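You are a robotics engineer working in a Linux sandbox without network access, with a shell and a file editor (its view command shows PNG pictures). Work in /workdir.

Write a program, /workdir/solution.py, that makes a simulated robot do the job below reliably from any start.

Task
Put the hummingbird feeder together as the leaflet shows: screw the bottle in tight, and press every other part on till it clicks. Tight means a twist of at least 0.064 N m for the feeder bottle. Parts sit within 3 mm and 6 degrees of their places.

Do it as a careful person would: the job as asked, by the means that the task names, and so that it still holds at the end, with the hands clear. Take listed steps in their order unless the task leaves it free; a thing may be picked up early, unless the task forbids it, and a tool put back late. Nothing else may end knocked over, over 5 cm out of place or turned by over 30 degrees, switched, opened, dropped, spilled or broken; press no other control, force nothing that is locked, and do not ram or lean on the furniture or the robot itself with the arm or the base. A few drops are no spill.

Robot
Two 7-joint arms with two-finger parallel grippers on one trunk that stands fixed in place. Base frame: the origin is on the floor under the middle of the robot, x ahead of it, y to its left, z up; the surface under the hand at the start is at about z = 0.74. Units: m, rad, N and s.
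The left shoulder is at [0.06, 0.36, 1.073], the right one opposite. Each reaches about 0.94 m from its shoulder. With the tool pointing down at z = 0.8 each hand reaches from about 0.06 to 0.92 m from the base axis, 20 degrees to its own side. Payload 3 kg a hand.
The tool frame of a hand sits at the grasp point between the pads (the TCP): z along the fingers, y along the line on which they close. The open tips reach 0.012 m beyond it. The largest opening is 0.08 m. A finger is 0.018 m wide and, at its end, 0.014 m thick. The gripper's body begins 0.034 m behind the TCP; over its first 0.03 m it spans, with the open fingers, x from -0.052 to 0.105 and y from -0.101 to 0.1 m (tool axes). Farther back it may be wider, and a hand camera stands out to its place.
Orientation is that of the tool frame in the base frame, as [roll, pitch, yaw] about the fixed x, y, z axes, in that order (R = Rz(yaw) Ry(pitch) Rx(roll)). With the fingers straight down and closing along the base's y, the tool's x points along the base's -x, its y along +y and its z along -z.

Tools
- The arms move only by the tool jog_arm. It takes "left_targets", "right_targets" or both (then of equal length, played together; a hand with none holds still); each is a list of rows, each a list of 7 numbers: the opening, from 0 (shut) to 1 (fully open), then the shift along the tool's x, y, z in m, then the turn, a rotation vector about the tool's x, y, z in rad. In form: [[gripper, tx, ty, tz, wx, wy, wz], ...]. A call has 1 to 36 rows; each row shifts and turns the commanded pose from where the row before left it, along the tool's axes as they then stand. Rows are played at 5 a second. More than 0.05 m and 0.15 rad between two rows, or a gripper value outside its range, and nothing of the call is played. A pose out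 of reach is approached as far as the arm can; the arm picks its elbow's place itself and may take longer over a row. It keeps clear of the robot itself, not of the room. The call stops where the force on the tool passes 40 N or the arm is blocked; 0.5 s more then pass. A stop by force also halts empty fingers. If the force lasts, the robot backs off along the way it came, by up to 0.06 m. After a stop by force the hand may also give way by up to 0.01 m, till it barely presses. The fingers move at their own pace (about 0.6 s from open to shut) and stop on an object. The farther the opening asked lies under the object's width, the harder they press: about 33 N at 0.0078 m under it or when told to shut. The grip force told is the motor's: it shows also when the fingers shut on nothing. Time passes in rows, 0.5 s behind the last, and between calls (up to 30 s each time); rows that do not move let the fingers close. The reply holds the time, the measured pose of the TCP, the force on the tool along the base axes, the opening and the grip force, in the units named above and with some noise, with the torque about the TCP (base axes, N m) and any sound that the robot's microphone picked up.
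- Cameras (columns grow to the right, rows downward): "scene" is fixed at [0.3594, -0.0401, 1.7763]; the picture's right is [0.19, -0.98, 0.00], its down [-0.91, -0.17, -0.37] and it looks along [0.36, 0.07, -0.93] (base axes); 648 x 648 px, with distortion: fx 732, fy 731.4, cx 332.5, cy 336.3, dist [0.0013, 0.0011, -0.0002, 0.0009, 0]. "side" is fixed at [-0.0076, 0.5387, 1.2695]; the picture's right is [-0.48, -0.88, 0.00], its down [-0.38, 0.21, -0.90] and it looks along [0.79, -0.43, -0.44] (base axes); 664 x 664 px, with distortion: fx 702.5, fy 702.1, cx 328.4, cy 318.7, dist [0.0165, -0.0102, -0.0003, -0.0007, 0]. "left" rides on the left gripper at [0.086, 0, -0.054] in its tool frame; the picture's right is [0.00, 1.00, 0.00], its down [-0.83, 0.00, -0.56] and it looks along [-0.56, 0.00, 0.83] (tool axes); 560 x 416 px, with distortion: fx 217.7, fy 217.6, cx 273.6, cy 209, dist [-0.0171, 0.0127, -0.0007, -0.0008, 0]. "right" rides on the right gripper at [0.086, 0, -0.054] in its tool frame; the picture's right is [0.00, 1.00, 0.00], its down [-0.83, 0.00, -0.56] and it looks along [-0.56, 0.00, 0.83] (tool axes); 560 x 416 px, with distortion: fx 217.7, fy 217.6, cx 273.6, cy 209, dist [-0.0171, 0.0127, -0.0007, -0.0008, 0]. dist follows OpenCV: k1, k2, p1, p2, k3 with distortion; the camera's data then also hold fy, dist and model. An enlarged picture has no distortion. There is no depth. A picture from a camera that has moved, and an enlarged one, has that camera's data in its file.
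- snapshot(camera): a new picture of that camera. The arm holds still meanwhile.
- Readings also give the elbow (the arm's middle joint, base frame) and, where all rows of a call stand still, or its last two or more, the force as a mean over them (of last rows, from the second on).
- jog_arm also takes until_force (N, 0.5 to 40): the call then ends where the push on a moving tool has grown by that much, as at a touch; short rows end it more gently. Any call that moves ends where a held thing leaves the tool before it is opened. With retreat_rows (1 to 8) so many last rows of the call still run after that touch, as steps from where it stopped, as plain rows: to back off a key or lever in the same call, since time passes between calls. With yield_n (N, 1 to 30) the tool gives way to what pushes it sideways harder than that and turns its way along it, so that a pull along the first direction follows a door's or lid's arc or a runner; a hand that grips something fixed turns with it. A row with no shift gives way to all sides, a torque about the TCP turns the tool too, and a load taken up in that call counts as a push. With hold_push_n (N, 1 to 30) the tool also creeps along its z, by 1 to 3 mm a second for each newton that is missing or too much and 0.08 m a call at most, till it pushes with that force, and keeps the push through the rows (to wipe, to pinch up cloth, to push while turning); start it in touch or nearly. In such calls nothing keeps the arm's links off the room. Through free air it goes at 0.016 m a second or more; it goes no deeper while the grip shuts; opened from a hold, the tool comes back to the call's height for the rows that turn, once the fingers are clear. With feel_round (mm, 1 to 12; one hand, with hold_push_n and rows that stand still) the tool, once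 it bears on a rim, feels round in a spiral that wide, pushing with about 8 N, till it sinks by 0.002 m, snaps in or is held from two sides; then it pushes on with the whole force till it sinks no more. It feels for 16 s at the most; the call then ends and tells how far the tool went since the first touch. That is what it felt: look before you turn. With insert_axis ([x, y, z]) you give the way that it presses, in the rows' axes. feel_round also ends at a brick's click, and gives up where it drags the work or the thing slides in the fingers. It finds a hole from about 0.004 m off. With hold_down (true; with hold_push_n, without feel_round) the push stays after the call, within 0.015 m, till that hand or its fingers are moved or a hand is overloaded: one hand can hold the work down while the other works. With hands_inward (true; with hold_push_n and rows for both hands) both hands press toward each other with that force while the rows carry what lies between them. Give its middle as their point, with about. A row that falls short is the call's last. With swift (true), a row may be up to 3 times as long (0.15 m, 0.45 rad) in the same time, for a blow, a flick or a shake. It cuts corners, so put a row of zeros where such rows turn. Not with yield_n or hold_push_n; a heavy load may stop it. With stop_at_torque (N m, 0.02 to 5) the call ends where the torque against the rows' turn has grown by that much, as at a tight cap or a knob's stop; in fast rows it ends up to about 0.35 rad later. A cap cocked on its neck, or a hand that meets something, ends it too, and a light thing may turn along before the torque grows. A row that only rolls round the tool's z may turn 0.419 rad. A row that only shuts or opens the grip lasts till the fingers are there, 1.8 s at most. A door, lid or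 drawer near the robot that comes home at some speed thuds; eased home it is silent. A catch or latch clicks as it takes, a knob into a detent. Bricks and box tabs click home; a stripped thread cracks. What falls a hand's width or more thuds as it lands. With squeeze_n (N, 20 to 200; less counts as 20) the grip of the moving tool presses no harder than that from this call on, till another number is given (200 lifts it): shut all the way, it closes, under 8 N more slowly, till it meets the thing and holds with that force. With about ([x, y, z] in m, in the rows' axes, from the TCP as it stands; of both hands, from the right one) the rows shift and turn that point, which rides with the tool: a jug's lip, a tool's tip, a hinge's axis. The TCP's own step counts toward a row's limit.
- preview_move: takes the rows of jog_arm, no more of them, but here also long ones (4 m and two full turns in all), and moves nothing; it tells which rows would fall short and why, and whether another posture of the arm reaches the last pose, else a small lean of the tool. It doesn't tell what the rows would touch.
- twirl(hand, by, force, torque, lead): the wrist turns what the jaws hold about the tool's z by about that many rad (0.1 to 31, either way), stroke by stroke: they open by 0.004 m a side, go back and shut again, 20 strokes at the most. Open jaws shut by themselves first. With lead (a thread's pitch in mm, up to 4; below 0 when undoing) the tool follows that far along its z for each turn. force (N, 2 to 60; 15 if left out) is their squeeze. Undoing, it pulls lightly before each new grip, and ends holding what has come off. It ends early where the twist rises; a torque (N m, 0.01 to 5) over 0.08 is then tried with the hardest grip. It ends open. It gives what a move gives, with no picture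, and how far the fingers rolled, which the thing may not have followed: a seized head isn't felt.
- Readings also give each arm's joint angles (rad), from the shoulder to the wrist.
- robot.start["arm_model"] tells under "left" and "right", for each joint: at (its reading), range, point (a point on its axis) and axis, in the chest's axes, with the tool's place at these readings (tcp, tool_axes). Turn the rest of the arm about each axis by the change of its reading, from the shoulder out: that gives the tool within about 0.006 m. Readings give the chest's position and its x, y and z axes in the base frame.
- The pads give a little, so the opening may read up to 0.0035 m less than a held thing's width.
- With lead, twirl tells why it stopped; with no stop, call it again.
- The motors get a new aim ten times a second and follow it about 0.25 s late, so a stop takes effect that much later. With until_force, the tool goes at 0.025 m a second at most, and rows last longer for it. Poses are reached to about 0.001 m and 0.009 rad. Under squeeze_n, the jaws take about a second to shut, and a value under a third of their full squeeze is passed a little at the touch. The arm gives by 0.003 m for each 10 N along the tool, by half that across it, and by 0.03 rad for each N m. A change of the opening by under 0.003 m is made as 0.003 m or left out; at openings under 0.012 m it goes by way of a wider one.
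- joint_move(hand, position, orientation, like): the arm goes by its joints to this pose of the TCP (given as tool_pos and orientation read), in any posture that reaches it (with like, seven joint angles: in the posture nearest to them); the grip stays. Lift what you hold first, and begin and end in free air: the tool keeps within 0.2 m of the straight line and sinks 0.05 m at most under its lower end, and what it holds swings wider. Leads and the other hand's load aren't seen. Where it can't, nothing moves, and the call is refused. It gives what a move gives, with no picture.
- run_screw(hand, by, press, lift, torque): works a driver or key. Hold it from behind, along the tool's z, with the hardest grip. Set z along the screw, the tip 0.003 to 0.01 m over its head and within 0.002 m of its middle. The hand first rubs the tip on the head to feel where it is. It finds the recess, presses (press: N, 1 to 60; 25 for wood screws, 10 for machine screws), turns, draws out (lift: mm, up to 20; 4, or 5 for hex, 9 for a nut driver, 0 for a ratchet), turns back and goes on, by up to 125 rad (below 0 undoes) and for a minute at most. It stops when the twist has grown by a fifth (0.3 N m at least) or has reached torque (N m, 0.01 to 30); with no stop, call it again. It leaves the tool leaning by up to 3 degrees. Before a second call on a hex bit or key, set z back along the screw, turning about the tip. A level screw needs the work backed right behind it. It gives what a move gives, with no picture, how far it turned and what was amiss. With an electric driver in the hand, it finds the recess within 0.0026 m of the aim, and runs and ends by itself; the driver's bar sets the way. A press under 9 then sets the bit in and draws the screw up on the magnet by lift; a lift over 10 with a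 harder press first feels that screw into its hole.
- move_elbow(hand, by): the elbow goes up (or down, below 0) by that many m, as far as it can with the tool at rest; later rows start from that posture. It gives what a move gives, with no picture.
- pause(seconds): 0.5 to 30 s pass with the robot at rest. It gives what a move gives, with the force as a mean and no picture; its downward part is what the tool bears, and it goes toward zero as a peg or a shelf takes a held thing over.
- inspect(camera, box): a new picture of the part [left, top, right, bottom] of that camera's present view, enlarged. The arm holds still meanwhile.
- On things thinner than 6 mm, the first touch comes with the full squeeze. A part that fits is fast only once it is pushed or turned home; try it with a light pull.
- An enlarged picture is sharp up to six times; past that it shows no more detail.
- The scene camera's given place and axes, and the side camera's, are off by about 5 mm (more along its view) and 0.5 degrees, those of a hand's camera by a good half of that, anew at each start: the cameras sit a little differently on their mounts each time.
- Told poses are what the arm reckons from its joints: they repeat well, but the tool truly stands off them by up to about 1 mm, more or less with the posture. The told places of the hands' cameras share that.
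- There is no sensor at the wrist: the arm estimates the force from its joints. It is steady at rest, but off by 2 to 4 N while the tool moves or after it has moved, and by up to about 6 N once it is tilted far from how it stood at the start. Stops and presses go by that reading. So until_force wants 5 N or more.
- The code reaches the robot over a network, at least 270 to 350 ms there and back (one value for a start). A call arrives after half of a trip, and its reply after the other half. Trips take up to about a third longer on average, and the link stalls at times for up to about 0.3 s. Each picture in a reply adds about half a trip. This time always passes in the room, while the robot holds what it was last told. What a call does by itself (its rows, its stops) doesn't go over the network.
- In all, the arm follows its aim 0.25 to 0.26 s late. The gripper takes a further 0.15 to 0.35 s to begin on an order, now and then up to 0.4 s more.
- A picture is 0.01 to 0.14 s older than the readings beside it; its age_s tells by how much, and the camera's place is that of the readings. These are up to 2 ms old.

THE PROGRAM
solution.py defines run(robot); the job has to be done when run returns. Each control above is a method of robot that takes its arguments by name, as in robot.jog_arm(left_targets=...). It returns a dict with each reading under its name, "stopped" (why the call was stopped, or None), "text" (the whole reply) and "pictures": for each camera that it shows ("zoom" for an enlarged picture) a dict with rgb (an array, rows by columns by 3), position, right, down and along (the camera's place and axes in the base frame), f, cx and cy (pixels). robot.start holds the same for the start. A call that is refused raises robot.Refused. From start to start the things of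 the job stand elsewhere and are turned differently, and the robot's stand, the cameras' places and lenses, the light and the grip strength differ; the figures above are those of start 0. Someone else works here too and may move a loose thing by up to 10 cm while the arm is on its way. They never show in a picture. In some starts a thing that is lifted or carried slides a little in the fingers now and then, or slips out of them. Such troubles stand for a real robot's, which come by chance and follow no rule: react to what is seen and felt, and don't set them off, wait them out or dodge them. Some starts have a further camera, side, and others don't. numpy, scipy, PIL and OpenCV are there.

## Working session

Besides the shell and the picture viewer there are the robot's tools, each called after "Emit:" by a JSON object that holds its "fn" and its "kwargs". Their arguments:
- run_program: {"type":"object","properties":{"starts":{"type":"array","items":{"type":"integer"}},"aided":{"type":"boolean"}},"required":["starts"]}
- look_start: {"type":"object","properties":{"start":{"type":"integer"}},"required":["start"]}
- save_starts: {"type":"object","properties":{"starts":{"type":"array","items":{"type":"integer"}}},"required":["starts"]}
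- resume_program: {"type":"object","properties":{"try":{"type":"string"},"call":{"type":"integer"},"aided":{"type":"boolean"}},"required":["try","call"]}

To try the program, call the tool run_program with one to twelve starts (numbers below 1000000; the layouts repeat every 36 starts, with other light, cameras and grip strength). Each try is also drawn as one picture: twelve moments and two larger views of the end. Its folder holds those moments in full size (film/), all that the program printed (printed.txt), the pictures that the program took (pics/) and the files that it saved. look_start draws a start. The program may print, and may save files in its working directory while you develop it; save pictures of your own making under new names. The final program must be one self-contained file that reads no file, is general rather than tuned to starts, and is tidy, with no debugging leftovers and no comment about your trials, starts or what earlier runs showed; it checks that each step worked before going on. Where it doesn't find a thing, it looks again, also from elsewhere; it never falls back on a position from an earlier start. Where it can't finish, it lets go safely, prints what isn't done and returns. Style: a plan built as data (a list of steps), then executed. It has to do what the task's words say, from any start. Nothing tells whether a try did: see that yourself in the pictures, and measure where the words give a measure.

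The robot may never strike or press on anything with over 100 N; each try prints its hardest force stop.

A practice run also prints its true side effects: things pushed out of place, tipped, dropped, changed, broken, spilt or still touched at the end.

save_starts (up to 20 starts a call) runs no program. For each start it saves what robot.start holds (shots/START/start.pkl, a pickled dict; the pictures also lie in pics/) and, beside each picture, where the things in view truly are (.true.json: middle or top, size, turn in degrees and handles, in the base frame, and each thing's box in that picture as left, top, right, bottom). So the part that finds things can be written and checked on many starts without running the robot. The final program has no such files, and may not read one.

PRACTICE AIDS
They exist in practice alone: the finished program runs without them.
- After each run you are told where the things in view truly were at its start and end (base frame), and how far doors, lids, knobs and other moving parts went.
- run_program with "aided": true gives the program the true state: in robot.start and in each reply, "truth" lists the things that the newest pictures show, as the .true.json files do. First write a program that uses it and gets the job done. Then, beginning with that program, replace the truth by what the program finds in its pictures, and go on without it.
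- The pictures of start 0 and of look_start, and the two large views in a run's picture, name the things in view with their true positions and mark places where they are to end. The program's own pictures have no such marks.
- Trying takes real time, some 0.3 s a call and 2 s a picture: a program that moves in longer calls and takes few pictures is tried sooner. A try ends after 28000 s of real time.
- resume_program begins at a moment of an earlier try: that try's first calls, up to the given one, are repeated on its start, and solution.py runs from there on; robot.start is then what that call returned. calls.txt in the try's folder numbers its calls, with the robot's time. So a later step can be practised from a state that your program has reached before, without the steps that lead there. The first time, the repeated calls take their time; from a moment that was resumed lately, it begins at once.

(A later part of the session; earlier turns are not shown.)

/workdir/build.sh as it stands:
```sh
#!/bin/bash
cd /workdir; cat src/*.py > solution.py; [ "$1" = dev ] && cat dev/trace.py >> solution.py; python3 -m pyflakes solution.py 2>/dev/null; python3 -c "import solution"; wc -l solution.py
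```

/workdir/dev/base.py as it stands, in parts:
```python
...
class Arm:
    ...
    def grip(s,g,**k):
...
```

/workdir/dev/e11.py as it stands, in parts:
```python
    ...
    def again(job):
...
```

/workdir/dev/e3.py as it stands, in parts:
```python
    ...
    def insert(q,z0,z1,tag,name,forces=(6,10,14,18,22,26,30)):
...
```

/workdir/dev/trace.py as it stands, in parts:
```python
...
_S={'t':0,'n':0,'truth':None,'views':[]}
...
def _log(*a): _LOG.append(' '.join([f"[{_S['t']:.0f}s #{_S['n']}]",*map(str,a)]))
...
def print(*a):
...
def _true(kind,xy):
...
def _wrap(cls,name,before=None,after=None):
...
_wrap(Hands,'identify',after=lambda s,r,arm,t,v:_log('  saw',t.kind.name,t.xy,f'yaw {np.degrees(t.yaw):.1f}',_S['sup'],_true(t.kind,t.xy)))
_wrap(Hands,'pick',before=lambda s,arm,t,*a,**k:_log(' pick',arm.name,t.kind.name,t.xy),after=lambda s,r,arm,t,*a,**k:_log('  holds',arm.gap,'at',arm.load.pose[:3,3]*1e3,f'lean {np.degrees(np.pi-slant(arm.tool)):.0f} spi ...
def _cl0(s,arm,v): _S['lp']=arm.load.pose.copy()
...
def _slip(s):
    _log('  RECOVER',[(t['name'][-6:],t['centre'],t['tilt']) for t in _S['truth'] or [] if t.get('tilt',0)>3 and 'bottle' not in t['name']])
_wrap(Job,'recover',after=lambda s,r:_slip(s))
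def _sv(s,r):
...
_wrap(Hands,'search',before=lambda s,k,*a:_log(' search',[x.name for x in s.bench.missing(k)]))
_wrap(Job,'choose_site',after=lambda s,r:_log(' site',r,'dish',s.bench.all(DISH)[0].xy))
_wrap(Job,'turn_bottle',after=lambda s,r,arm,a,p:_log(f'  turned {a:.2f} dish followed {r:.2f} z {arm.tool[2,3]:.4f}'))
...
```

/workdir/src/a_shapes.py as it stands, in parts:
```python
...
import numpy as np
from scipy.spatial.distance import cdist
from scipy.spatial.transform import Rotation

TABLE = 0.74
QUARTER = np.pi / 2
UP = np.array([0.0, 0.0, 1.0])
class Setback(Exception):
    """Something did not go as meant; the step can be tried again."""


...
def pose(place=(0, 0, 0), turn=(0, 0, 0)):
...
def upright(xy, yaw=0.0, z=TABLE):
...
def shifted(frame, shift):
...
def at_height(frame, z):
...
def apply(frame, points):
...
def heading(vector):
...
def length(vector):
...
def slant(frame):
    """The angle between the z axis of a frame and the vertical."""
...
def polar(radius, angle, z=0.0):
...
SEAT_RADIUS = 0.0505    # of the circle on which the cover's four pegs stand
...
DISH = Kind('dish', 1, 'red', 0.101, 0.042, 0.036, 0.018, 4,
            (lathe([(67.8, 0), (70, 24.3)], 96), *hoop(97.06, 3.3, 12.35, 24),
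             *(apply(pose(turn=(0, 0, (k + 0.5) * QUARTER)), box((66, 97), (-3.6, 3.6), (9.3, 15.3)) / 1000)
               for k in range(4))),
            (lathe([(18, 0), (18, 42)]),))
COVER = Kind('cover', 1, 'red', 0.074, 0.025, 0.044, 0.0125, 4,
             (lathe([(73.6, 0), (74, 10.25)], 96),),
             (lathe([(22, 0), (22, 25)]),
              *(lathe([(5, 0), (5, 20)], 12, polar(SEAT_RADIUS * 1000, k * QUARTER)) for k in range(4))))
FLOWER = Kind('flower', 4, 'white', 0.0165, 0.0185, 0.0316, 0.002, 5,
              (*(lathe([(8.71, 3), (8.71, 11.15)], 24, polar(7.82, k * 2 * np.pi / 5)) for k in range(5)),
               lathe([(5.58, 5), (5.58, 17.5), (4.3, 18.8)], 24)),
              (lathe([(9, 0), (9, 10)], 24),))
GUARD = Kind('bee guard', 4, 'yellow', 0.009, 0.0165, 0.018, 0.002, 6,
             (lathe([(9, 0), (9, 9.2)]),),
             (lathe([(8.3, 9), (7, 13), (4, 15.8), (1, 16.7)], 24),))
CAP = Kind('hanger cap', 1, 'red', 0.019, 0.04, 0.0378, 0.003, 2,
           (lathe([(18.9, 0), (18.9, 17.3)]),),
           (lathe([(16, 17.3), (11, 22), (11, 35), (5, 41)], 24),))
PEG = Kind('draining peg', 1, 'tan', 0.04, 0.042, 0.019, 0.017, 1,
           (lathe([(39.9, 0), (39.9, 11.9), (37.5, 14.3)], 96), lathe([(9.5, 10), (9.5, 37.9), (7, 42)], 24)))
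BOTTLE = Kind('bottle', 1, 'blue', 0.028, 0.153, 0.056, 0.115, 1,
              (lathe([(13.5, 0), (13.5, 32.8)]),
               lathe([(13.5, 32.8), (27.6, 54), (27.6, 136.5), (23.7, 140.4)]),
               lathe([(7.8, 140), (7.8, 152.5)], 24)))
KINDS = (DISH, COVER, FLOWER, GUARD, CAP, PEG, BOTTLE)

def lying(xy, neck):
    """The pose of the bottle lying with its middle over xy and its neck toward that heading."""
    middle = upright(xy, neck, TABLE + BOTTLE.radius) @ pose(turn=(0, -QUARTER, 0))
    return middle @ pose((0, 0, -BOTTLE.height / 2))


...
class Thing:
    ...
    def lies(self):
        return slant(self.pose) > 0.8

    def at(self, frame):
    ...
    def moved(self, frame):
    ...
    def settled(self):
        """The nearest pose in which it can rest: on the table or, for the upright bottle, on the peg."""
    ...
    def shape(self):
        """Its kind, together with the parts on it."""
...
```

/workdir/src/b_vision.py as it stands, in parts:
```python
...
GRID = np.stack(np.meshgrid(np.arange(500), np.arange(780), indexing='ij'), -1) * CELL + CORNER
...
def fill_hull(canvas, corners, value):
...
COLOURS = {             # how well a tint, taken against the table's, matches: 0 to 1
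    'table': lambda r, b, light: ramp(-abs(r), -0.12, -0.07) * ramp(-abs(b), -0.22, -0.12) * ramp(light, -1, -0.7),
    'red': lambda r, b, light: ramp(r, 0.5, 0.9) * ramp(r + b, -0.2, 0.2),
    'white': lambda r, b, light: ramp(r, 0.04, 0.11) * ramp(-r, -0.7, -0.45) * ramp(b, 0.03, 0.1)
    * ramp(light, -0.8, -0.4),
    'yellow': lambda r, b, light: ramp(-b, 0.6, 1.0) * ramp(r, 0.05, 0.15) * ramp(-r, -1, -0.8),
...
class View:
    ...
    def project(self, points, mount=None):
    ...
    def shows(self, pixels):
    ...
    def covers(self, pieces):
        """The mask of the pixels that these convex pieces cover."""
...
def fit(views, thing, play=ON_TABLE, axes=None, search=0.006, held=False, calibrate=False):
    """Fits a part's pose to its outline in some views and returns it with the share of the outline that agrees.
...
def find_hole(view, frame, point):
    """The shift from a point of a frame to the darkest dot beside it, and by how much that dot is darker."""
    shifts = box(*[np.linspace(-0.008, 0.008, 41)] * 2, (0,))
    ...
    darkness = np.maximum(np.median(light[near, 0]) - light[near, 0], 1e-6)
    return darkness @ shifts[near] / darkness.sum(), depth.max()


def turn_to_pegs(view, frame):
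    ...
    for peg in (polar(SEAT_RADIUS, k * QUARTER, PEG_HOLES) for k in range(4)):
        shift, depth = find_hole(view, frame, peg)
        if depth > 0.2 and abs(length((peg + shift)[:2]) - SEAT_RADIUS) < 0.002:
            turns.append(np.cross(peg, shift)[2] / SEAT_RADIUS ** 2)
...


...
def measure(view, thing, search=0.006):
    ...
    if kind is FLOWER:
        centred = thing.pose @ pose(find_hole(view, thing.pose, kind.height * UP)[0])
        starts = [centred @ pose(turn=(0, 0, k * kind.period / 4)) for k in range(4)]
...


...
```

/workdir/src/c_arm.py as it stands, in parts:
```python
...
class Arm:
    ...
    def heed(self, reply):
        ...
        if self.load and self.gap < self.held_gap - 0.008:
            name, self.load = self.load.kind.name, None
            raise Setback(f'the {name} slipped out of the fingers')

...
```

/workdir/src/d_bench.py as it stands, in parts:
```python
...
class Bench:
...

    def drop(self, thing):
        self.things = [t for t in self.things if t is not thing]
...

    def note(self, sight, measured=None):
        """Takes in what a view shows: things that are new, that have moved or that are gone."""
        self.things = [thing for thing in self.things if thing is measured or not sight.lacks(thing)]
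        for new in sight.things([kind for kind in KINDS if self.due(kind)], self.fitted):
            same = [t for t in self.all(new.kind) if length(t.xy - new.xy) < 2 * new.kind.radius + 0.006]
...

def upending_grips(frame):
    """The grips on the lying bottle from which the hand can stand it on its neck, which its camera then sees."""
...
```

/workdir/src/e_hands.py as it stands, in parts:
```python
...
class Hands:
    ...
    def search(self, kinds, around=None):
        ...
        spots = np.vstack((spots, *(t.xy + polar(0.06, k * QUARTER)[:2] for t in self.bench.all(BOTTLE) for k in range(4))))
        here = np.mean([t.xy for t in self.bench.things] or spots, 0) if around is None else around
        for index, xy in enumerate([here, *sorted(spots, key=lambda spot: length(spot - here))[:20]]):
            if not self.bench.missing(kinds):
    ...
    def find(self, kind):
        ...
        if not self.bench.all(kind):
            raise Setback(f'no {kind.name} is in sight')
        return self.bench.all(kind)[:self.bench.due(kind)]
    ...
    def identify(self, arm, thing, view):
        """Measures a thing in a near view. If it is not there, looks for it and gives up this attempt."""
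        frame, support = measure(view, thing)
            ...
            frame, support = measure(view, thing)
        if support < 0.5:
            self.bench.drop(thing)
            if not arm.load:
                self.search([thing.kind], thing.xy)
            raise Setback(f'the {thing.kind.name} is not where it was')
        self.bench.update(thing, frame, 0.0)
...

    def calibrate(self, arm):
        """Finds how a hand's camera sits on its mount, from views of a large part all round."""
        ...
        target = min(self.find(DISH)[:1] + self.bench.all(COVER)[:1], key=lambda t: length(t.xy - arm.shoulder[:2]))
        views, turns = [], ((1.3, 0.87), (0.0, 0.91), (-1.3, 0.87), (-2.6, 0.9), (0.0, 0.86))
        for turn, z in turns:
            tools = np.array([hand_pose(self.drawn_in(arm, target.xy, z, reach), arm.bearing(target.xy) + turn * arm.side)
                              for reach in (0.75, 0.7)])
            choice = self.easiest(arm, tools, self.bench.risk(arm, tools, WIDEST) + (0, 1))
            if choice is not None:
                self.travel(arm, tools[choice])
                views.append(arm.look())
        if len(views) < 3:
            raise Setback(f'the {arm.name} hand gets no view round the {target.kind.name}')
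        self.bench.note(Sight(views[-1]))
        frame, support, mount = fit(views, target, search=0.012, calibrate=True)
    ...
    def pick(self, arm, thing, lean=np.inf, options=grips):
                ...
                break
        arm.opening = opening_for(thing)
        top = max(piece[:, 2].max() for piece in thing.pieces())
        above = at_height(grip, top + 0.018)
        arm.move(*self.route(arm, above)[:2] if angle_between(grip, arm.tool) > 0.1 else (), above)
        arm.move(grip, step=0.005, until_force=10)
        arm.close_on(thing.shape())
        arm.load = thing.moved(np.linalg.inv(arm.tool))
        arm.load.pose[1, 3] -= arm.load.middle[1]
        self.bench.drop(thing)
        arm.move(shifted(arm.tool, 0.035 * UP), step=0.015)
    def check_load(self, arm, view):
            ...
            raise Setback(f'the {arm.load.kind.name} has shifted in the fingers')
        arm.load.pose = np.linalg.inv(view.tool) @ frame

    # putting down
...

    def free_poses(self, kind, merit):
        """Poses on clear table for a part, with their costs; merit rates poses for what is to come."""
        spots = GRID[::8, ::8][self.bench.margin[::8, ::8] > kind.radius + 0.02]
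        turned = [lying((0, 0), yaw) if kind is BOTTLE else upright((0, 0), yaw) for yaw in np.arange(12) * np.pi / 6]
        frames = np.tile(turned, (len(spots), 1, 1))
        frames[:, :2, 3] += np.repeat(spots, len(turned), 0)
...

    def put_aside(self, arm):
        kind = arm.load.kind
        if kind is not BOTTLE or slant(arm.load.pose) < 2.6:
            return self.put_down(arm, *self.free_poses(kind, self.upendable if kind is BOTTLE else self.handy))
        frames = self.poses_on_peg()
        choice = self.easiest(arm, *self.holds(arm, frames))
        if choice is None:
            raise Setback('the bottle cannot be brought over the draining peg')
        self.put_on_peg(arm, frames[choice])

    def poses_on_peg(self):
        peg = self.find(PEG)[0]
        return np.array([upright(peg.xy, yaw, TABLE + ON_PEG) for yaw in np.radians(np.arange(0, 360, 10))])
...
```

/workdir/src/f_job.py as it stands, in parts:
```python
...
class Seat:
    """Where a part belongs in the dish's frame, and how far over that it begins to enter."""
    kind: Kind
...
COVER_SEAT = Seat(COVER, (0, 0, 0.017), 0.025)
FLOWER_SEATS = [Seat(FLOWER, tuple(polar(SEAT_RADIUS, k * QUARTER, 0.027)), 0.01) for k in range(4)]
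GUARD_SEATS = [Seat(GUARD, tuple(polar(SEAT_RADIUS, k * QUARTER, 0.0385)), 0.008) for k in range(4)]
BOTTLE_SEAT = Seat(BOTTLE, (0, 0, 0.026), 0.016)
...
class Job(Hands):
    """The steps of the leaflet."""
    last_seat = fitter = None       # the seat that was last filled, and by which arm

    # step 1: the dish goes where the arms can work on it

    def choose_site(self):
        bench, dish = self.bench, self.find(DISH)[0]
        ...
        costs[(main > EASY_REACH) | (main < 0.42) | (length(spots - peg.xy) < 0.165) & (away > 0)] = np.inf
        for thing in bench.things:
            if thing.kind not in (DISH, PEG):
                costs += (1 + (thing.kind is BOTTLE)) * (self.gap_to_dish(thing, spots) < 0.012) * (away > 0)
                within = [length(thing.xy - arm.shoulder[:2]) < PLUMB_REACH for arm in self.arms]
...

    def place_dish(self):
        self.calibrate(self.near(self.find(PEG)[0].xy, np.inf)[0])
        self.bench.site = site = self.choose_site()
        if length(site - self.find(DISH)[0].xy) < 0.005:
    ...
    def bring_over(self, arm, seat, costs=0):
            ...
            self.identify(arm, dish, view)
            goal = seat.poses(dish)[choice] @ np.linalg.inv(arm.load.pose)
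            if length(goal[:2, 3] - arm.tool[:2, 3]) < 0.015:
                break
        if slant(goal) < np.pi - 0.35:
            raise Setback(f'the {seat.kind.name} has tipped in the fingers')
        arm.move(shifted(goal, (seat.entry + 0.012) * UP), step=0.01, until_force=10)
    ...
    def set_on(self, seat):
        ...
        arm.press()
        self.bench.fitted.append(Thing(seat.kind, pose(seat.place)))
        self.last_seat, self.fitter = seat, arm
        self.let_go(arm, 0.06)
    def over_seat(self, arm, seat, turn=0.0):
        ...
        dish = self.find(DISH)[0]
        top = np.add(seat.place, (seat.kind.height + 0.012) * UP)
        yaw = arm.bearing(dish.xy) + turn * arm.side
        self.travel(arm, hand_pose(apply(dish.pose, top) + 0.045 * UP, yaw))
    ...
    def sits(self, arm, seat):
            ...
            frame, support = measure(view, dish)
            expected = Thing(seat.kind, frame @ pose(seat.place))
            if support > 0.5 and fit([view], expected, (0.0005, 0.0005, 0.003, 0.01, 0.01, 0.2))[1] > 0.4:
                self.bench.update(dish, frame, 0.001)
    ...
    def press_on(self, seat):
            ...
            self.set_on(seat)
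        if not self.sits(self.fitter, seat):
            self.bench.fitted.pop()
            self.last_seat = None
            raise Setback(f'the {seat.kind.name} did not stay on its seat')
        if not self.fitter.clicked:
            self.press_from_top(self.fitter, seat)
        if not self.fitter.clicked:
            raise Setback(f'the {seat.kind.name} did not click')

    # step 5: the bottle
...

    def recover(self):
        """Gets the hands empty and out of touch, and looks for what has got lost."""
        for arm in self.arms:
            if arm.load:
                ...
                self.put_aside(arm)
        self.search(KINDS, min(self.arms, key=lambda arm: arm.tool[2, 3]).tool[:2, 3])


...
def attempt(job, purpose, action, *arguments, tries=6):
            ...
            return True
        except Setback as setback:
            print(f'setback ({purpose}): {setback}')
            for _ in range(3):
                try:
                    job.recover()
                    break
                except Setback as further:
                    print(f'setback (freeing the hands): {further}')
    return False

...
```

```bash
cd /workdir && python3 - <<'E'
import sys; sys.path.insert(0,'tools'); from sub import sub
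sub('src/a_shapes.py',
("from scipy.spatial.distance import cdist\n","from scipy import ndimage\nfrom scipy.optimize import differential_evolution\nfrom scipy.spatial.distance import cdist\n"),
('''    """Something did not go as meant; the step can be tried again."""
''','''    """Something did not go as meant; the step can be tried again. It may name a thing that got lost."""

    def __init__(self, message, lost=None):
        super().__init__(message)
        self.lost = lost
'''),
("        return slant(self.pose) > 0.8\n","        return self.kind is BOTTLE and slant(self.pose) > 0.8\n"),
('''def lying(xy, neck):
    """The pose of the bottle lying with its middle over xy and its neck toward that heading."""
    middle = upright(xy, neck, TABLE + BOTTLE.radius) @ pose(turn=(0, -QUARTER, 0))
    return middle @ pose((0, 0, -BOTTLE.height / 2))
''','''def tipped(kind, middle, foot, tilt, spin=0.0):
    """The pose of a part that is tilted about its middle, with its foot toward a heading."""
    return pose(middle, foot * UP) @ pose(turn=(0, -tilt, 0)) @ pose(-kind.height / 2 * UP, spin * UP)


def lying(xy, neck):
    return tipped(BOTTLE, (xy[0], xy[1], TABLE + BOTTLE.radius), neck, QUARTER)
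'''))
sub('src/b_vision.py',
('''    """The shift from a point of a frame to the darkest dot beside it, and by how much that dot is darker."""''','''    """The shift from a point of a frame to a dark dot beside it; no shift if there is no such dot."""'''),
("    return darkness @ shifts[near] / darkness.sum(), depth.max()\n","    return darkness @ shifts[near] / darkness.sum() * (depth.max() > 0.45)\n"),
("""        shift, depth = find_hole(view, frame, peg)
        if depth > 0.2 and abs(""","""        shift = find_hole(view, frame, peg)
        if shift.any() and abs("""),
("kind.height * UP)[0])","kind.height * UP))"))
open('src/b_vision.py','a').write('''

# ---------------------------------------------------------------- finding a part that lies anyhow

def evidence(view, kind, known):
    """For each pixel: 1 for a colour of the part that no known thing accounts for, below 0 where the part is not."""
    parts = [Thing(t.kind, t.pose) for t in known] + [part.moved(t.pose) for t in known for part in t.fitted]
    against = np.where(view.covers(piece for part in parts for piece in part.pieces()), -0.3, -1)
    maps = []
    for colour in colours_of(kind):
        alike = view.covers(piece for part in parts if colour in colours_of(part.kind) for piece in part.pieces())
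        match = COLOURS[colour](*np.moveaxis(view.tints, -1, 0)) > 0.5
        maps.append(np.where(cv2.dilate(alike, np.ones((5, 5))), np.where(match, 0, against), np.where(match, 1, against)))
    return (np.max(maps[:1 + (kind is CAP)], 0) * view.clear).astype(np.float32)


def colours_of(kind):
    return (kind.colour, *{CAP: ['yellow'], BOTTLE: ['white']}.get(kind, ()))


def spot_stray(views, maps, region):
    """The middle of the largest patch of space, over a region of the table, that the views' evidence speaks for."""
    heights = TABLE + np.arange(0.004, 0.2, 0.005)
    points = np.concatenate([np.c_[GRID[::2, ::2][region[::2, ::2]], np.full(region[::2, ::2].sum(), z)] for z in heights])
    votes = np.zeros(len(points))
    for view, image in zip(views, maps):
        pixels = view.project(points)
        votes += view.shows(pixels) * ndimage.map_coordinates(cv2.blur(image, (3, 3)), pixels.T[::-1], order=1)
    space = np.zeros((len(heights), *region[::2, ::2].shape))
    inside = np.broadcast_to(region[::2, ::2], space.shape)
    space[inside] = votes
    labels = ndimage.label(space > 0.8)[0][inside]
    weights = np.maximum(votes - 0.5, 0) ** 3 * (labels > 0)
    weights *= labels == np.argmax(np.bincount(labels, weights))
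    return weights @ points / weights.sum() if weights.sum() > 8 else None


def pose_stray(views, maps, kind, spot):
    """The pose near a spot in which a part's shape covers the views' evidence best."""
    pieces = kind.outline + kind.filling
    corners, breaks = np.vstack(pieces), np.cumsum([len(piece) for piece in pieces])[:-1]

    def unpack(x):
        frame = tipped(kind, spot + x[:3], *x[3:])
        return shifted(frame, max(TABLE - apply(frame, corners)[:, 2].min(), 0) * UP)

    def misfit(x):
        points, total = apply(unpack(x), corners), 0.0
        for view, image in zip(views, maps):
            pixels = view.project(points)
            low, high = (np.clip(end, 0, view.size - 1).astype(int) for end in (pixels.min(0), pixels.max(0) + 1))
            patch = image[low[1]:high[1] + 1, low[0]:high[0] + 1]
            drawn = np.zeros(patch.shape, np.uint8)
            for index, piece in list(enumerate(np.split(pixels - low, breaks)))[::-1]:
                fill_hull(drawn, piece, 1 + (index < len(kind.outline)))
            gain = patch[drawn == 2].sum() + np.maximum(patch[drawn == 1], -0.15).sum()
            total += gain * length(points.mean(0) - view.origin) ** 2
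        return -total

    play = 0.012 + 0.06 * (kind in (COVER, BOTTLE))
    bounds = [*[(-play, play)] * 2, (-0.03, 0.03), (-4, 4), (0, 0.6 if kind is COVER else np.pi),
              (0, kind.period * (kind is FLOWER))]
    found = differential_evolution(misfit, bounds, popsize=14, maxiter=70, tol=0.003, polish=False, seed=0)
    return unpack(found.x)
''')
sub('src/c_arm.py',
("""            name, self.load = self.load.kind.name, None
            raise Setback(f'the {name} slipped out of the fingers')""","""            lost, self.load = self.load.moved(self.tool), None
            raise Setback(f'the {lost.kind.name} slipped out of the fingers', lost)"""))
sub('src/d_bench.py',
('''    def note(self, sight, measured=None):''','''    def note(self, sight, measured=None, but=None):'''),
("[kind for kind in KINDS if self.due(kind)], self.fitted)","[kind for kind in KINDS if self.due(kind) and kind is not but], self.fitted)"),
('''def upending_grips(frame):''','''TILTS = np.radians((0, -7, 7, -14, 14, -21, 21, -28, -35, -42, -49))     # that the hand can have at the table


def setting_tilt(axis):
    """The tilt of the hand that brings this axis, given in the tool frame, upright."""
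    return np.arctan2(-axis[..., 0], -axis[..., 2])


def stray_grips(thing):
    """Grips on a part that lies anyhow, with their costs: best across its axis, and so that it can be stood up."""
    centre, axis = apply(thing.pose, (thing.kind.ledge + 0.008) * UP), thing.pose[:3, 2]
    tools = np.array([hand_pose(centre + rise * UP, yaw, polar(tilt, yaw)[:2]) for tilt in TILTS
                      for yaw in heading(axis) + np.radians(np.arange(0, 360, 15)) for rise in (0.004, 0.007, 0.01)])
    held = axis @ tools[:, :3, :3]
    tilt = setting_tilt(held)
    costs = 6 * np.abs(held[:, 1]) + 150 * (tools[:, 2, 3] - centre[2]) + np.arccos(np.clip(-tools[:, 2, 2], -1, 1))
    return tools, costs + 1.2 * np.abs(tilt) + 5 * np.abs(tilt - np.clip(tilt, TILTS.min(), TILTS.max()))


def upending_grips(frame):'''))
sub('src/e_hands.py',
("""            raise Setback(f'no {kind.name} is in sight')""","""            raise Setback(f'no {kind.name} is in sight', Thing(kind, upright(self.bench.centre())))"""),
("""        here = np.mean([t.xy for t in self.bench.things] or spots, 0) if around is None else around
""","""        here = self.bench.centre() if around is None else around
"""),
('''If it is not there, looks for it and gives up this attempt."""''','''If it is not there, or not upright, it counts as lost."""'''),
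("""        if support < 0.5:
            self.bench.drop(thing)
            if not arm.load:
                self.search([thing.kind], thing.xy)
            raise Setback(f'the {thing.kind.name} is not where it was')""","""        if support < 0.5:
            self.bench.drop(thing)
            raise Setback(f'the {thing.kind.name} is not as it was', thing)"""),
('''    def calibrate(self, arm):''','''    def views_round(self, arm, xy, stances):
        """Views of a place from several sides: for each a turn of the hand and its height, higher if need be."""
        views = []
        for turn, z in stances:
            tools = np.array([hand_pose(self.drawn_in(arm, xy, z + rise, reach), arm.bearing(xy) + turn * arm.side)
                              for rise in (0, 0.06, 0.12) for reach in (0.75, 0.7)])
            choice = self.easiest(arm, tools, self.bench.risk(arm, tools, WIDEST) + np.arange(len(tools)))
            if choice is not None:
                arm.opening = WIDEST
                self.travel(arm, tools[choice])
                views.append(arm.look())
        if len(views) < 3:
            raise Setback(f'the {arm.name} hand cannot look from enough sides')
        return views

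    def calibrate(self, arm):'''),
("""        views, turns = [], ((1.3, 0.87), (0.0, 0.91), (-1.3, 0.87), (-2.6, 0.9), (0.0, 0.86))
        for turn, z in turns:
            tools = np.array([hand_pose(self.drawn_in(arm, target.xy, z, reach), arm.bearing(target.xy) + turn * arm.side)
                              for reach in (0.75, 0.7)])
            choice = self.easiest(arm, tools, self.bench.risk(arm, tools, WIDEST) + (0, 1))
            if choice is not None:
                self.travel(arm, tools[choice])
                views.append(arm.look())
        if len(views) < 3:
            raise Setback(f'the {arm.name} hand gets no view round the {target.kind.name}')
""","""        views = self.views_round(arm, target.xy, ((1.3, 0.87), (0, 0.91), (-1.3, 0.87), (-2.6, 0.9), (0, 0.86)))
"""),
("""        arm.opening = opening_for(thing)
        top = max(piece[:, 2].max() for piece in thing.pieces())
        above = at_height(grip, top + 0.018)
        arm.move(*self.route(arm, above)[:2] if angle_between(grip, arm.tool) > 0.1 else (), above)
        arm.move(grip, step=0.005, until_force=10)
        arm.close_on(thing.shape())
        arm.load = thing.moved(np.linalg.inv(arm.tool))
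        arm.load.pose[1, 3] -= arm.load.middle[1]
""","""        self.lift(arm, thing, grip)

    def lift(self, arm, thing, grip):
        arm.opening = opening_for(thing)
        top = max(piece[:, 2].max() for piece in thing.pieces())
        above = at_height(grip, max(top + 0.018, grip[2, 3] + 0.01))
        nearby = angle_between(grip, arm.tool) < 0.1 and length(grip[:2, 3] - arm.tool[:2, 3]) < 0.03
        arm.move(*[above] if nearby else self.route(arm, above))
        arm.jog(arm.rows([grip], 0.005), rest=2, until_force=10)
        if arm.tool[2, 3] > grip[2, 3] + 0.004:
            raise Setback(f'the fingers met something on the way to the {thing.kind.name}')
        arm.close_on(thing.shape())
        arm.load = thing.moved(np.linalg.inv(arm.tool))
        arm.load.pose[1, 3] -= arm.load.middle[1]
"""),
("""        arm.load.pose = np.linalg.inv(view.tool) @ frame
""","""        arm.load.pose = np.linalg.inv(view.tool) @ (turn_to_pegs(view, frame) if arm.load.kind is COVER else frame)
"""),
('''    def free_poses(self, kind, merit):
        """Poses on clear table for a part, with their costs; merit rates poses for what is to come."""
        spots = GRID[::8, ::8][self.bench.margin[::8, ::8] > kind.radius + 0.02]
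        turned = [lying((0, 0), yaw) if kind is BOTTLE else upright((0, 0), yaw) for yaw in np.arange(12) * np.pi / 6]
''','''    def free_poses(self, kind, resting, merit):
        """A part's resting pose, turned and moved to clear table, with the costs; merit rates for what is to come."""
        spots = GRID[::8, ::8][self.bench.margin[::8, ::8] > kind.radius + 0.02]
        turned = [pose(turn=yaw * UP) @ resting for yaw in np.arange(12) * np.pi / 6]
'''),
('''    def put_aside(self, arm):
        kind = arm.load.kind
        if kind is not BOTTLE or slant(arm.load.pose) < 2.6:
            return self.put_down(arm, *self.free_poses(kind, self.upendable if kind is BOTTLE else self.handy))
''','''    def put_aside(self, arm):
        """Sets the load on clear table, as near upright as the hand can tilt, or the bottle back on the peg."""
        load = arm.load
        if load.kind is not BOTTLE:
            tool = hand_pose((0, 0, 0), 0, (np.clip(setting_tilt(load.pose[:3, 2]), TILTS.min(), TILTS.max()), 0))
            fingers = finger_points(opening_for(load)) + 0.0015 * tool[2, :3] * -1
            lowest = apply(tool, np.vstack((fingers, *load.pieces())))[:, 2].min()
            resting = shifted(tool @ load.pose, (TABLE - lowest) * UP)
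            return self.put_down(arm, *self.free_poses(load.kind, resting, self.handy))
        if slant(load.pose) < 2.6:
            return self.put_down(arm, *self.free_poses(BOTTLE, lying((0, 0), 0), self.upendable))
'''))
sub('src/e_hands.py',("finger_points(opening_for(load)) + 0.0015 * tool[2, :3] * -1","finger_points(opening_for(load)) - 0.0015 * tool[2, :3]"))
sub('src/d_bench.py',('''    def drop(self, thing):''','''    def centre(self):
        return np.mean([thing.xy for thing in self.things] or GRID[self.margin > 0], 0)

    def drop(self, thing):'''))
sub('src/f_job.py',
('''    """Where a part belongs in the dish's frame, and how far over that it begins to enter."""''','''    """Where a part belongs in the dish's frame, and how far over that it begins to enter: at the top of its peg."""'''),
("Seat(FLOWER, tuple(polar(SEAT_RADIUS, k * QUARTER, 0.027)), 0.01)","Seat(FLOWER, tuple(polar(SEAT_RADIUS, k * QUARTER, 0.027)), 0.0095)"),
("Seat(GUARD, tuple(polar(SEAT_RADIUS, k * QUARTER, 0.0385)), 0.008)","Seat(GUARD, tuple(polar(SEAT_RADIUS, k * QUARTER, 0.0385)), 0.0072)"),
("""    last_seat = fitter = None       # the seat that was last filled, and by which arm
""","""    last_seat = fitter = None       # the seat that was last filled, and by which arm
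    lost = None                     # a thing that has to be found again, where it was last
"""),
("def choose_site(self):","def choose_site(self, keep_off):"),
("""        for thing in bench.things:
            if thing.kind not in (DISH, PEG):
                costs += (1""","""        if keep_off:
            costs[self.gap_to_dish(keep_off, spots) < 0.03] = np.inf
        for thing in bench.things:
            if thing.kind not in (DISH, PEG):
                costs += (1"""),
("def place_dish(self):","def place_dish(self, keep_off=None):"),
("self.choose_site()","self.choose_site(keep_off)"),
("""            goal = seat.poses(dish)[choice] @ np.linalg.inv(arm.load.pose)
""","""            goal = seat.poses(dish)[choice]
            if seat.kind in (FLOWER, GUARD):
                goal = goal @ pose(find_hole(view, goal, seat.entry * UP))
            goal = goal @ np.linalg.inv(arm.load.pose)
"""),
("""        self.bench.fitted.append(Thing(seat.kind, pose(seat.place)))
        self.last_seat""","""        self.bench.fitted.append(arm.load.moved(np.linalg.inv(self.find(DISH)[0].pose) @ goal))
        self.last_seat"""),
("""        top = np.add(seat.place, (seat.kind.height + 0.012) * UP)
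""","""        top = self.bench.fitted[-1].pose[:3, 3] + (seat.kind.height + 0.012) * UP
"""),
("""            expected = Thing(seat.kind, frame @ pose(seat.place))
""","""            expected = self.bench.fitted[-1].moved(frame)
"""),
("""        if not self.sits(self.fitter, seat):
            self.bench.fitted.pop()
            self.last_seat = None
            raise Setback(f'the {seat.kind.name} did not stay on its seat')
        if not self.fitter.clicked:
            self.press_from_top(self.fitter, seat)
        if not self.fitter.clicked:
            raise Setback(f'the {seat.kind.name} did not click')
""","""        sits = self.sits(self.fitter, seat)
        if sits and not self.fitter.clicked:
            self.press_from_top(self.fitter, seat)
        if not (sits and self.fitter.clicked):
            self.last_seat = None
            part = self.bench.fitted.pop().moved(self.find(DISH)[0].pose)
            raise Setback(f'the {seat.kind.name} did not click onto its seat', part)
"""),
('''    def recover(self):
        """Gets the hands empty and out of touch, and looks for what has got lost."""
''','''    # after a setback

    def look_for_stray(self, arm, kind, xy, z, reach):
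        """Looks round a place for a part that is not accounted for: the views, their evidence and where it points."""
        views = self.views_round(arm, xy, [(turn, z) for turn in (1.3, 0, -1.3, -2.6)])
        for view in views[::2]:
            self.bench.note(Sight(view), but=kind)
        for dish in self.bench.all(DISH):
            frame, support = fit(views, dish)
            if support > 0.3:
                self.bench.update(dish, frame, 0.001)
        maps = [evidence(view, kind, self.bench.things) for view in views]
        return views, maps, spot_stray(views, maps, (length(GRID - xy) < reach) & (self.bench.margin > 0))

    def track_down(self, lost):
        """Finds a lost part, however it lies. Returns it, the arm that saw it and whether it rests as it should."""
        kind, places = lost.kind, list(GRID[::64, ::64][self.bench.margin[::64, ::64] > 0.02])
        xy = lost.xy
        while True:
            spot = self.look_for_stray(self.near(xy, np.inf)[0], kind, xy, 1.0, 0.3)[2]
            if spot is not None:
                arm = self.near(spot[:2], np.inf)[0]
                self.calibrate(arm)
                views, maps, spot = self.look_for_stray(arm, kind, spot[:2], spot[2] + kind.height / 2 + 0.07, 0.08)
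            if spot is not None:
                thing = Thing(kind, pose_stray(views, maps, kind, spot), 0.003, 3)
                frame, support = fit(views, thing.at(measure(views[1], thing.at(thing.settled()))[0]))
                return (thing.at(frame), arm, True) if support > 0.7 else (thing, arm, False)
            places = [place for place in places if length(place - xy) > 0.2 and self.near(place, 0.9)]
            if not places:
                raise Setback(f'the {kind.name} is nowhere to be seen')
            xy = min(places, key=lambda place: length(place - lost.xy))

    def retrieve(self):
        """Finds the lost part and sets it right on the table, turn by turn if it has tipped over."""
        for _ in range(6):
            if self.lost.kind is DISH or not self.bench.missing([self.lost.kind]):
                return self.search([self.lost.kind], self.lost.xy)
            self.lost, arm, rests = self.track_down(self.lost)
            if rests:
                return self.bench.things.append(self.lost)
            tools, costs = (grips(self.lost), 0) if self.lost.kind is BOTTLE else stray_grips(self.lost)
            costs = costs + self.bench.risk(arm, tools, opening_for(self.lost))
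            choice = self.easiest(arm, tools, self.grip_costs(arm, self.lost, tools, np.inf)
                                  if self.lost.kind is BOTTLE else costs)
            if choice is None:
                self.place_dish(keep_off=self.lost)
            else:
                self.lift(arm, self.lost, tools[choice])
                self.put_aside(arm)
                self.lost = self.bench.things.pop()

    def recover(self, setback):
        """Gets the hands empty and out of touch, and fetches back what has got lost."""
        self.lost = setback.lost or self.lost
'''),
("""        self.search(KINDS, min(self.arms, key=lambda arm: arm.tool[2, 3]).tool[:2, 3])
""","""        if self.lost:
            self.retrieve()
            self.lost = None
"""),
("""        except Setback as setback:
            print(f'setback ({purpose}): {setback}')
            for _ in range(3):
                try:
                    job.recover()
                    break
                except Setback as further:
                    print(f'setback (freeing the hands): {further}')
""","""        except Setback as setback:
            for _ in range(4):
                print(f'setback ({purpose}): {setback}')
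                try:
                    job.recover(setback)
                    break
                except Setback as further:
                    setback = further
"""))
sub('dev/trace.py',
("_wrap(Job,'recover',after=lambda s,r:_slip(s))","""_wrap(Job,'recover',after=lambda s,r,*a:_slip(s))
def _ls(s,r,arm,kind,xy,z,reach):
    _log('  stray?',kind.name,xy,f'{z:.2f}','->',r[2]); _S['views'][-1]['stray']=dict(kind=kind.name,count=len(r[0]),xy=xy,reach=reach,margin=(s.bench.margin>0),known=[(t.kind.name,t.pose.copy(),[(p.kind.name,p.pose.copy()) for p in t.fitted]) for t in s.bench.things])
_wrap(Job,'look_for_stray',after=_ls)
_wrap(Job,'track_down',after=lambda s,r,l:_log('  tracked',r[0].kind.name,f'z {r[0].middle[2]:.3f} tilt {np.degrees(slant(r[0].pose)):.0f}','rests',r[2],_S['sup'],_true(r[0].kind,r[0].xy)))"""),
("after=lambda s,r:_log(' site'","after=lambda s,r,*a:_log(' site'"),
("_wrap(Hands,'pick',before=lambda s,arm,t,*a,**k:_log(' pick',arm.name,t.kind.name,t.xy),after=","_wrap(Hands,'pick',before=lambda s,arm,t,*a,**k:_log(' pick',arm.name,t.kind.name,t.xy))\n_wrap(Hands,'lift',after="))
E
cat > dev/inject.py <<'E'


# ---- injected drops (development only)
import random as _rnd
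def _inject(plan):
    """plan: kind name -> list of modes, used up one per carry"""
    f=Job.bring_over
    def g(self,arm,seat,*a):
        todo=plan.get(seat.kind.name) or []
        mode=todo.pop(0) if todo else None
        if not mode: return f(self,arm,seat,*a)
        rng=np.random.default_rng(int(abs(self.find(DISH)[0].xy[1])*1e6)+_S['n'])
        if mode=='tip':
            t=hand_pose(at_height(arm.tool,arm.tool[2,3]+0.05)[:3,3],hand_yaw(arm.tool),polar(-1.0,hand_yaw(arm.tool))[:2])
            if not arm.reaches(t): t=at_height(arm.tool,0.9)
            arm.move(t)
        else:
            dish=self.find(DISH)[0]; tools,risk=self.holds(arm,seat.poses(dish)); c=self.easiest(arm,tools,risk+(a[0](tools) if a else 0))
            off=polar({'seat':0.001,'near':rng.uniform(0.006,0.025),'far':rng.uniform(0.03,0.08)}[mode],rng.uniform(0,6.28))
            self.travel(arm,shifted(tools[c],off+(seat.entry+0.03)*UP))
        _log('  INJECT',mode,seat.kind.name); l=arm.load; arm.load=None; arm.set_fingers(arm.gap+0.02); arm.jog(rest=3)
        raise Setback(f'injected drop of the {seat.kind.name} ({mode})',l.moved(arm.tool))
    Job.bring_over=g
E
cat > dev/e13.py <<'E'
_inject({'cover':['far','near'],'flower':['near','tip','seat',0,'far'],'bee guard':['near','tip','seat',0,'far']})
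_mp=make_plan
def make_plan():
    p=_mp(); return p[:5]+p[7:9]+p[-1:]
E
./build.sh dev; cat dev/inject.py dev/e13.py >> solution.py; python3 -m pyflakes solution.py; python3 -c "import solution"
```

```text
1876 solution.py
python3.13: No module named pyflakes
```

Emit:
{"fn": "run_program", "kwargs": {"starts": [2,23], "aided": true}}

```text
start 2: the program ran to its end; ended at 3230 s after 1503 calls; force stops 3, the hardest at 40 N; side effects: none; picture: runs/026_start2/film.png
truly, at the start (base frame, m): nectar dish middle [0.722, 0.081, 0.761], turned -90.0 degrees; feeder cover middle [0.698, 0.307, 0.752], turned 31.0 degrees; feeder flower middle [0.566, 0.051, 0.749], turned -110.0 degrees; bee guard middle [0.682, -0.233, 0.748], turned 5.0 degrees; feeder flower middle [0.823, 0.467, 0.749], turned 176.0 degrees; bee guard middle [0.67, -0.156, 0.748], turned -153.0 degrees; feeder flower middle [0.556, 0.347, 0.749], turned 125.0 degrees; bee guard middle [0.628, -0.291, 0.748], turned -130.0 degrees; feeder flower middle [0.635, 0.566, 0.749], turned -93.0 degrees; bee guard middle [0.822, -0.314, 0.748], turned -73.0 degrees; feeder bottle middle [0.648, -0.08, 0.768], turned 36.0 degrees; hanger cap middle [0.582, -0.238, 0.76], turned -177.0 degrees; draining peg middle [0.772, -0.129, 0.761], turned -90.0 degrees
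truly, at the end (base frame, m): nectar dish middle [0.718, -0.402, 0.761], turned -90.0 degrees; feeder cover middle [0.655, -0.415, 0.773], turned 18.0 degrees; feeder flower middle [0.559, 0.25, 0.749], turned -90.0 degrees; bee guard middle [0.682, -0.233, 0.748], turned 5.0 degrees; feeder flower middle [0.823, 0.467, 0.749], turned 176.0 degrees; bee guard middle [0.67, -0.156, 0.748], turned -153.0 degrees; feeder flower middle [0.556, 0.347, 0.749], turned 125.0 degrees; bee guard middle [0.628, -0.291, 0.748], turned -130.0 degrees; feeder flower middle [0.635, 0.566, 0.749], turned -93.0 degrees; bee guard middle [0.822, -0.314, 0.748], turned -73.0 degrees; feeder bottle middle [0.648, -0.08, 0.768], turned 36.0 degrees; hanger cap middle [0.582, -0.238, 0.76], turned -177.0 degrees
setback (press the cover on): injected drop of the cover (far)
setback (press the cover on): the fingers met something on the way to the dish
setback (press the cover on): the fingers met something on the way to the cover
setback (press the cover on): the fingers met something on the way to the cover
setback (press the cover on): no cover is in sight
setback (press the cover on): the fingers met something on the way to the cover
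setback (press the cover on): the fingers met something on the way to the cover
setback (press the cover on): the fingers met something on the way to the cover
setback (press the cover on): no cover is in sight
setback (press the cover on): the fingers met something on the way to the dish
setback (press the cover on): the fingers met something on the way to the dish
setback (press the cover on): the fingers met something on the way to the dish
setback (press the cover on): no cover is in sight
setback (press the cover on): the fingers met something on the way to the dish
setback (press the cover on): the fingers met something on the way to the dish
setback (press the cover on): the fingers met something on the way to the dish
setback (press the cover on): no cover is in sight
setback (press the cover on): the fingers met something on the way to the dish
setback (press the cover on): the fingers met something on the way to the dish
setback (press the cover on): the fingers met something on the way to the dish
setback (press the cover on): no cover is in sight
setback (press the cover on): the fingers met something on the way to the dish
setback (press the cover on): the right arm stopped in row 4 (right hand): the force on the tool passed its li
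setback (press the cover on): the right arm stopped in row 4 (right hand): the force on the tool passed its li
not done: press the cover on; press flower 1 on; press flower 2 on; press bee guard 1 on; press bee guard 2 on

start 23: the program ran to its end; ended at 2103 s after 1039 calls; force stops 0; side effects: none; picture: runs/026_start23/film.png
truly, at the start (base frame, m): nectar dish middle [0.62, 0.078, 0.761], turned -173.0 degrees; feeder cover middle [0.855, 0.336, 0.752], turned 85.0 degrees; feeder flower middle [0.64, -0.074, 0.749], turned 140.0 degrees; bee guard middle [0.736, -0.247, 0.748], turned 9.0 degrees; feeder flower middle [0.836, 0.016, 0.749], turned 168.0 degrees; bee guard middle [0.705, -0.073, 0.748], turned 71.0 degrees; feeder flower middle [0.808, 0.456, 0.749], turned -110.0 degrees; bee guard middle [0.779, -0.112, 0.748], turned -110.0 degrees; feeder flower middle [0.542, 0.29, 0.749], turned -13.0 degrees; bee guard middle [0.662, -0.146, 0.748], turned -81.0 degrees; feeder bottle middle [0.567, -0.288, 0.768], turned -97.0 degrees; hanger cap middle [0.808, -0.293, 0.76], turned -105.0 degrees; draining peg middle [0.772, -0.179, 0.761], turned -90.0 degrees
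truly, at the end (base frame, m): nectar dish middle [0.622, 0.08, 0.761], turned -172.0 degrees; feeder cover middle [0.589, 0.027, 0.774], turned 96.0 degrees; feeder flower middle [0.64, -0.074, 0.749], turned 140.0 degrees; bee guard middle [0.736, -0.247, 0.748], turned 9.0 degrees; feeder flower middle [0.836, 0.016, 0.749], turned 168.0 degrees; bee guard middle [0.705, -0.073, 0.748], turned 71.0 degrees; feeder flower middle [0.808, 0.456, 0.749], turned -110.0 degrees; bee guard middle [0.779, -0.112, 0.748], turned -110.0 degrees; feeder flower middle [0.542, 0.29, 0.749], turned -13.0 degrees; bee guard middle [0.662, -0.146, 0.748], turned -81.0 degrees; feeder bottle middle [0.567, -0.288, 0.768], turned -97.0 degrees; hanger cap middle [0.808, -0.293, 0.76], turned -105.0 degrees; draining peg middle [0.772, -0.179, 0.761], turned -90.0 degrees
setback (press the cover on): the fingers did not close on the cover
setback (press the cover on): no way to grip the cover
setback (press the cover on): injected drop of the cover (far)
setback (press the cover on): the fingers met something on the way to the dish
setback (press the cover on): the fingers met something on the way to the dish
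setback (press the cover on): the fingers met something on the way to the dish
setback (press the cover on): no cover is in sight
setback (press the cover on): the fingers met something on the way to the dish
setback (press the cover on): the fingers met something on the way to the dish
setback (press the cover on): the fingers met something on the way to the dish
setback (press the cover on): no cover is in sight
setback (press the cover on): the fingers met something on the way to the dish
setback (press the cover on): the fingers met something on the way to the dish
setback (press the cover on): the fingers met something on the way to the dish
setback (press the cover on): no cover is in sight
setback (press the cover on): the fingers met something on the way to the dish
setback (press the cover on): the fingers met something on the way to the dish
setback (press the cover on): the fingers met something on the way to the dish
not done: press the cover on; press flower 1 on; press flower 2 on; press bee guard 1 on; press bee guard 2 on
```

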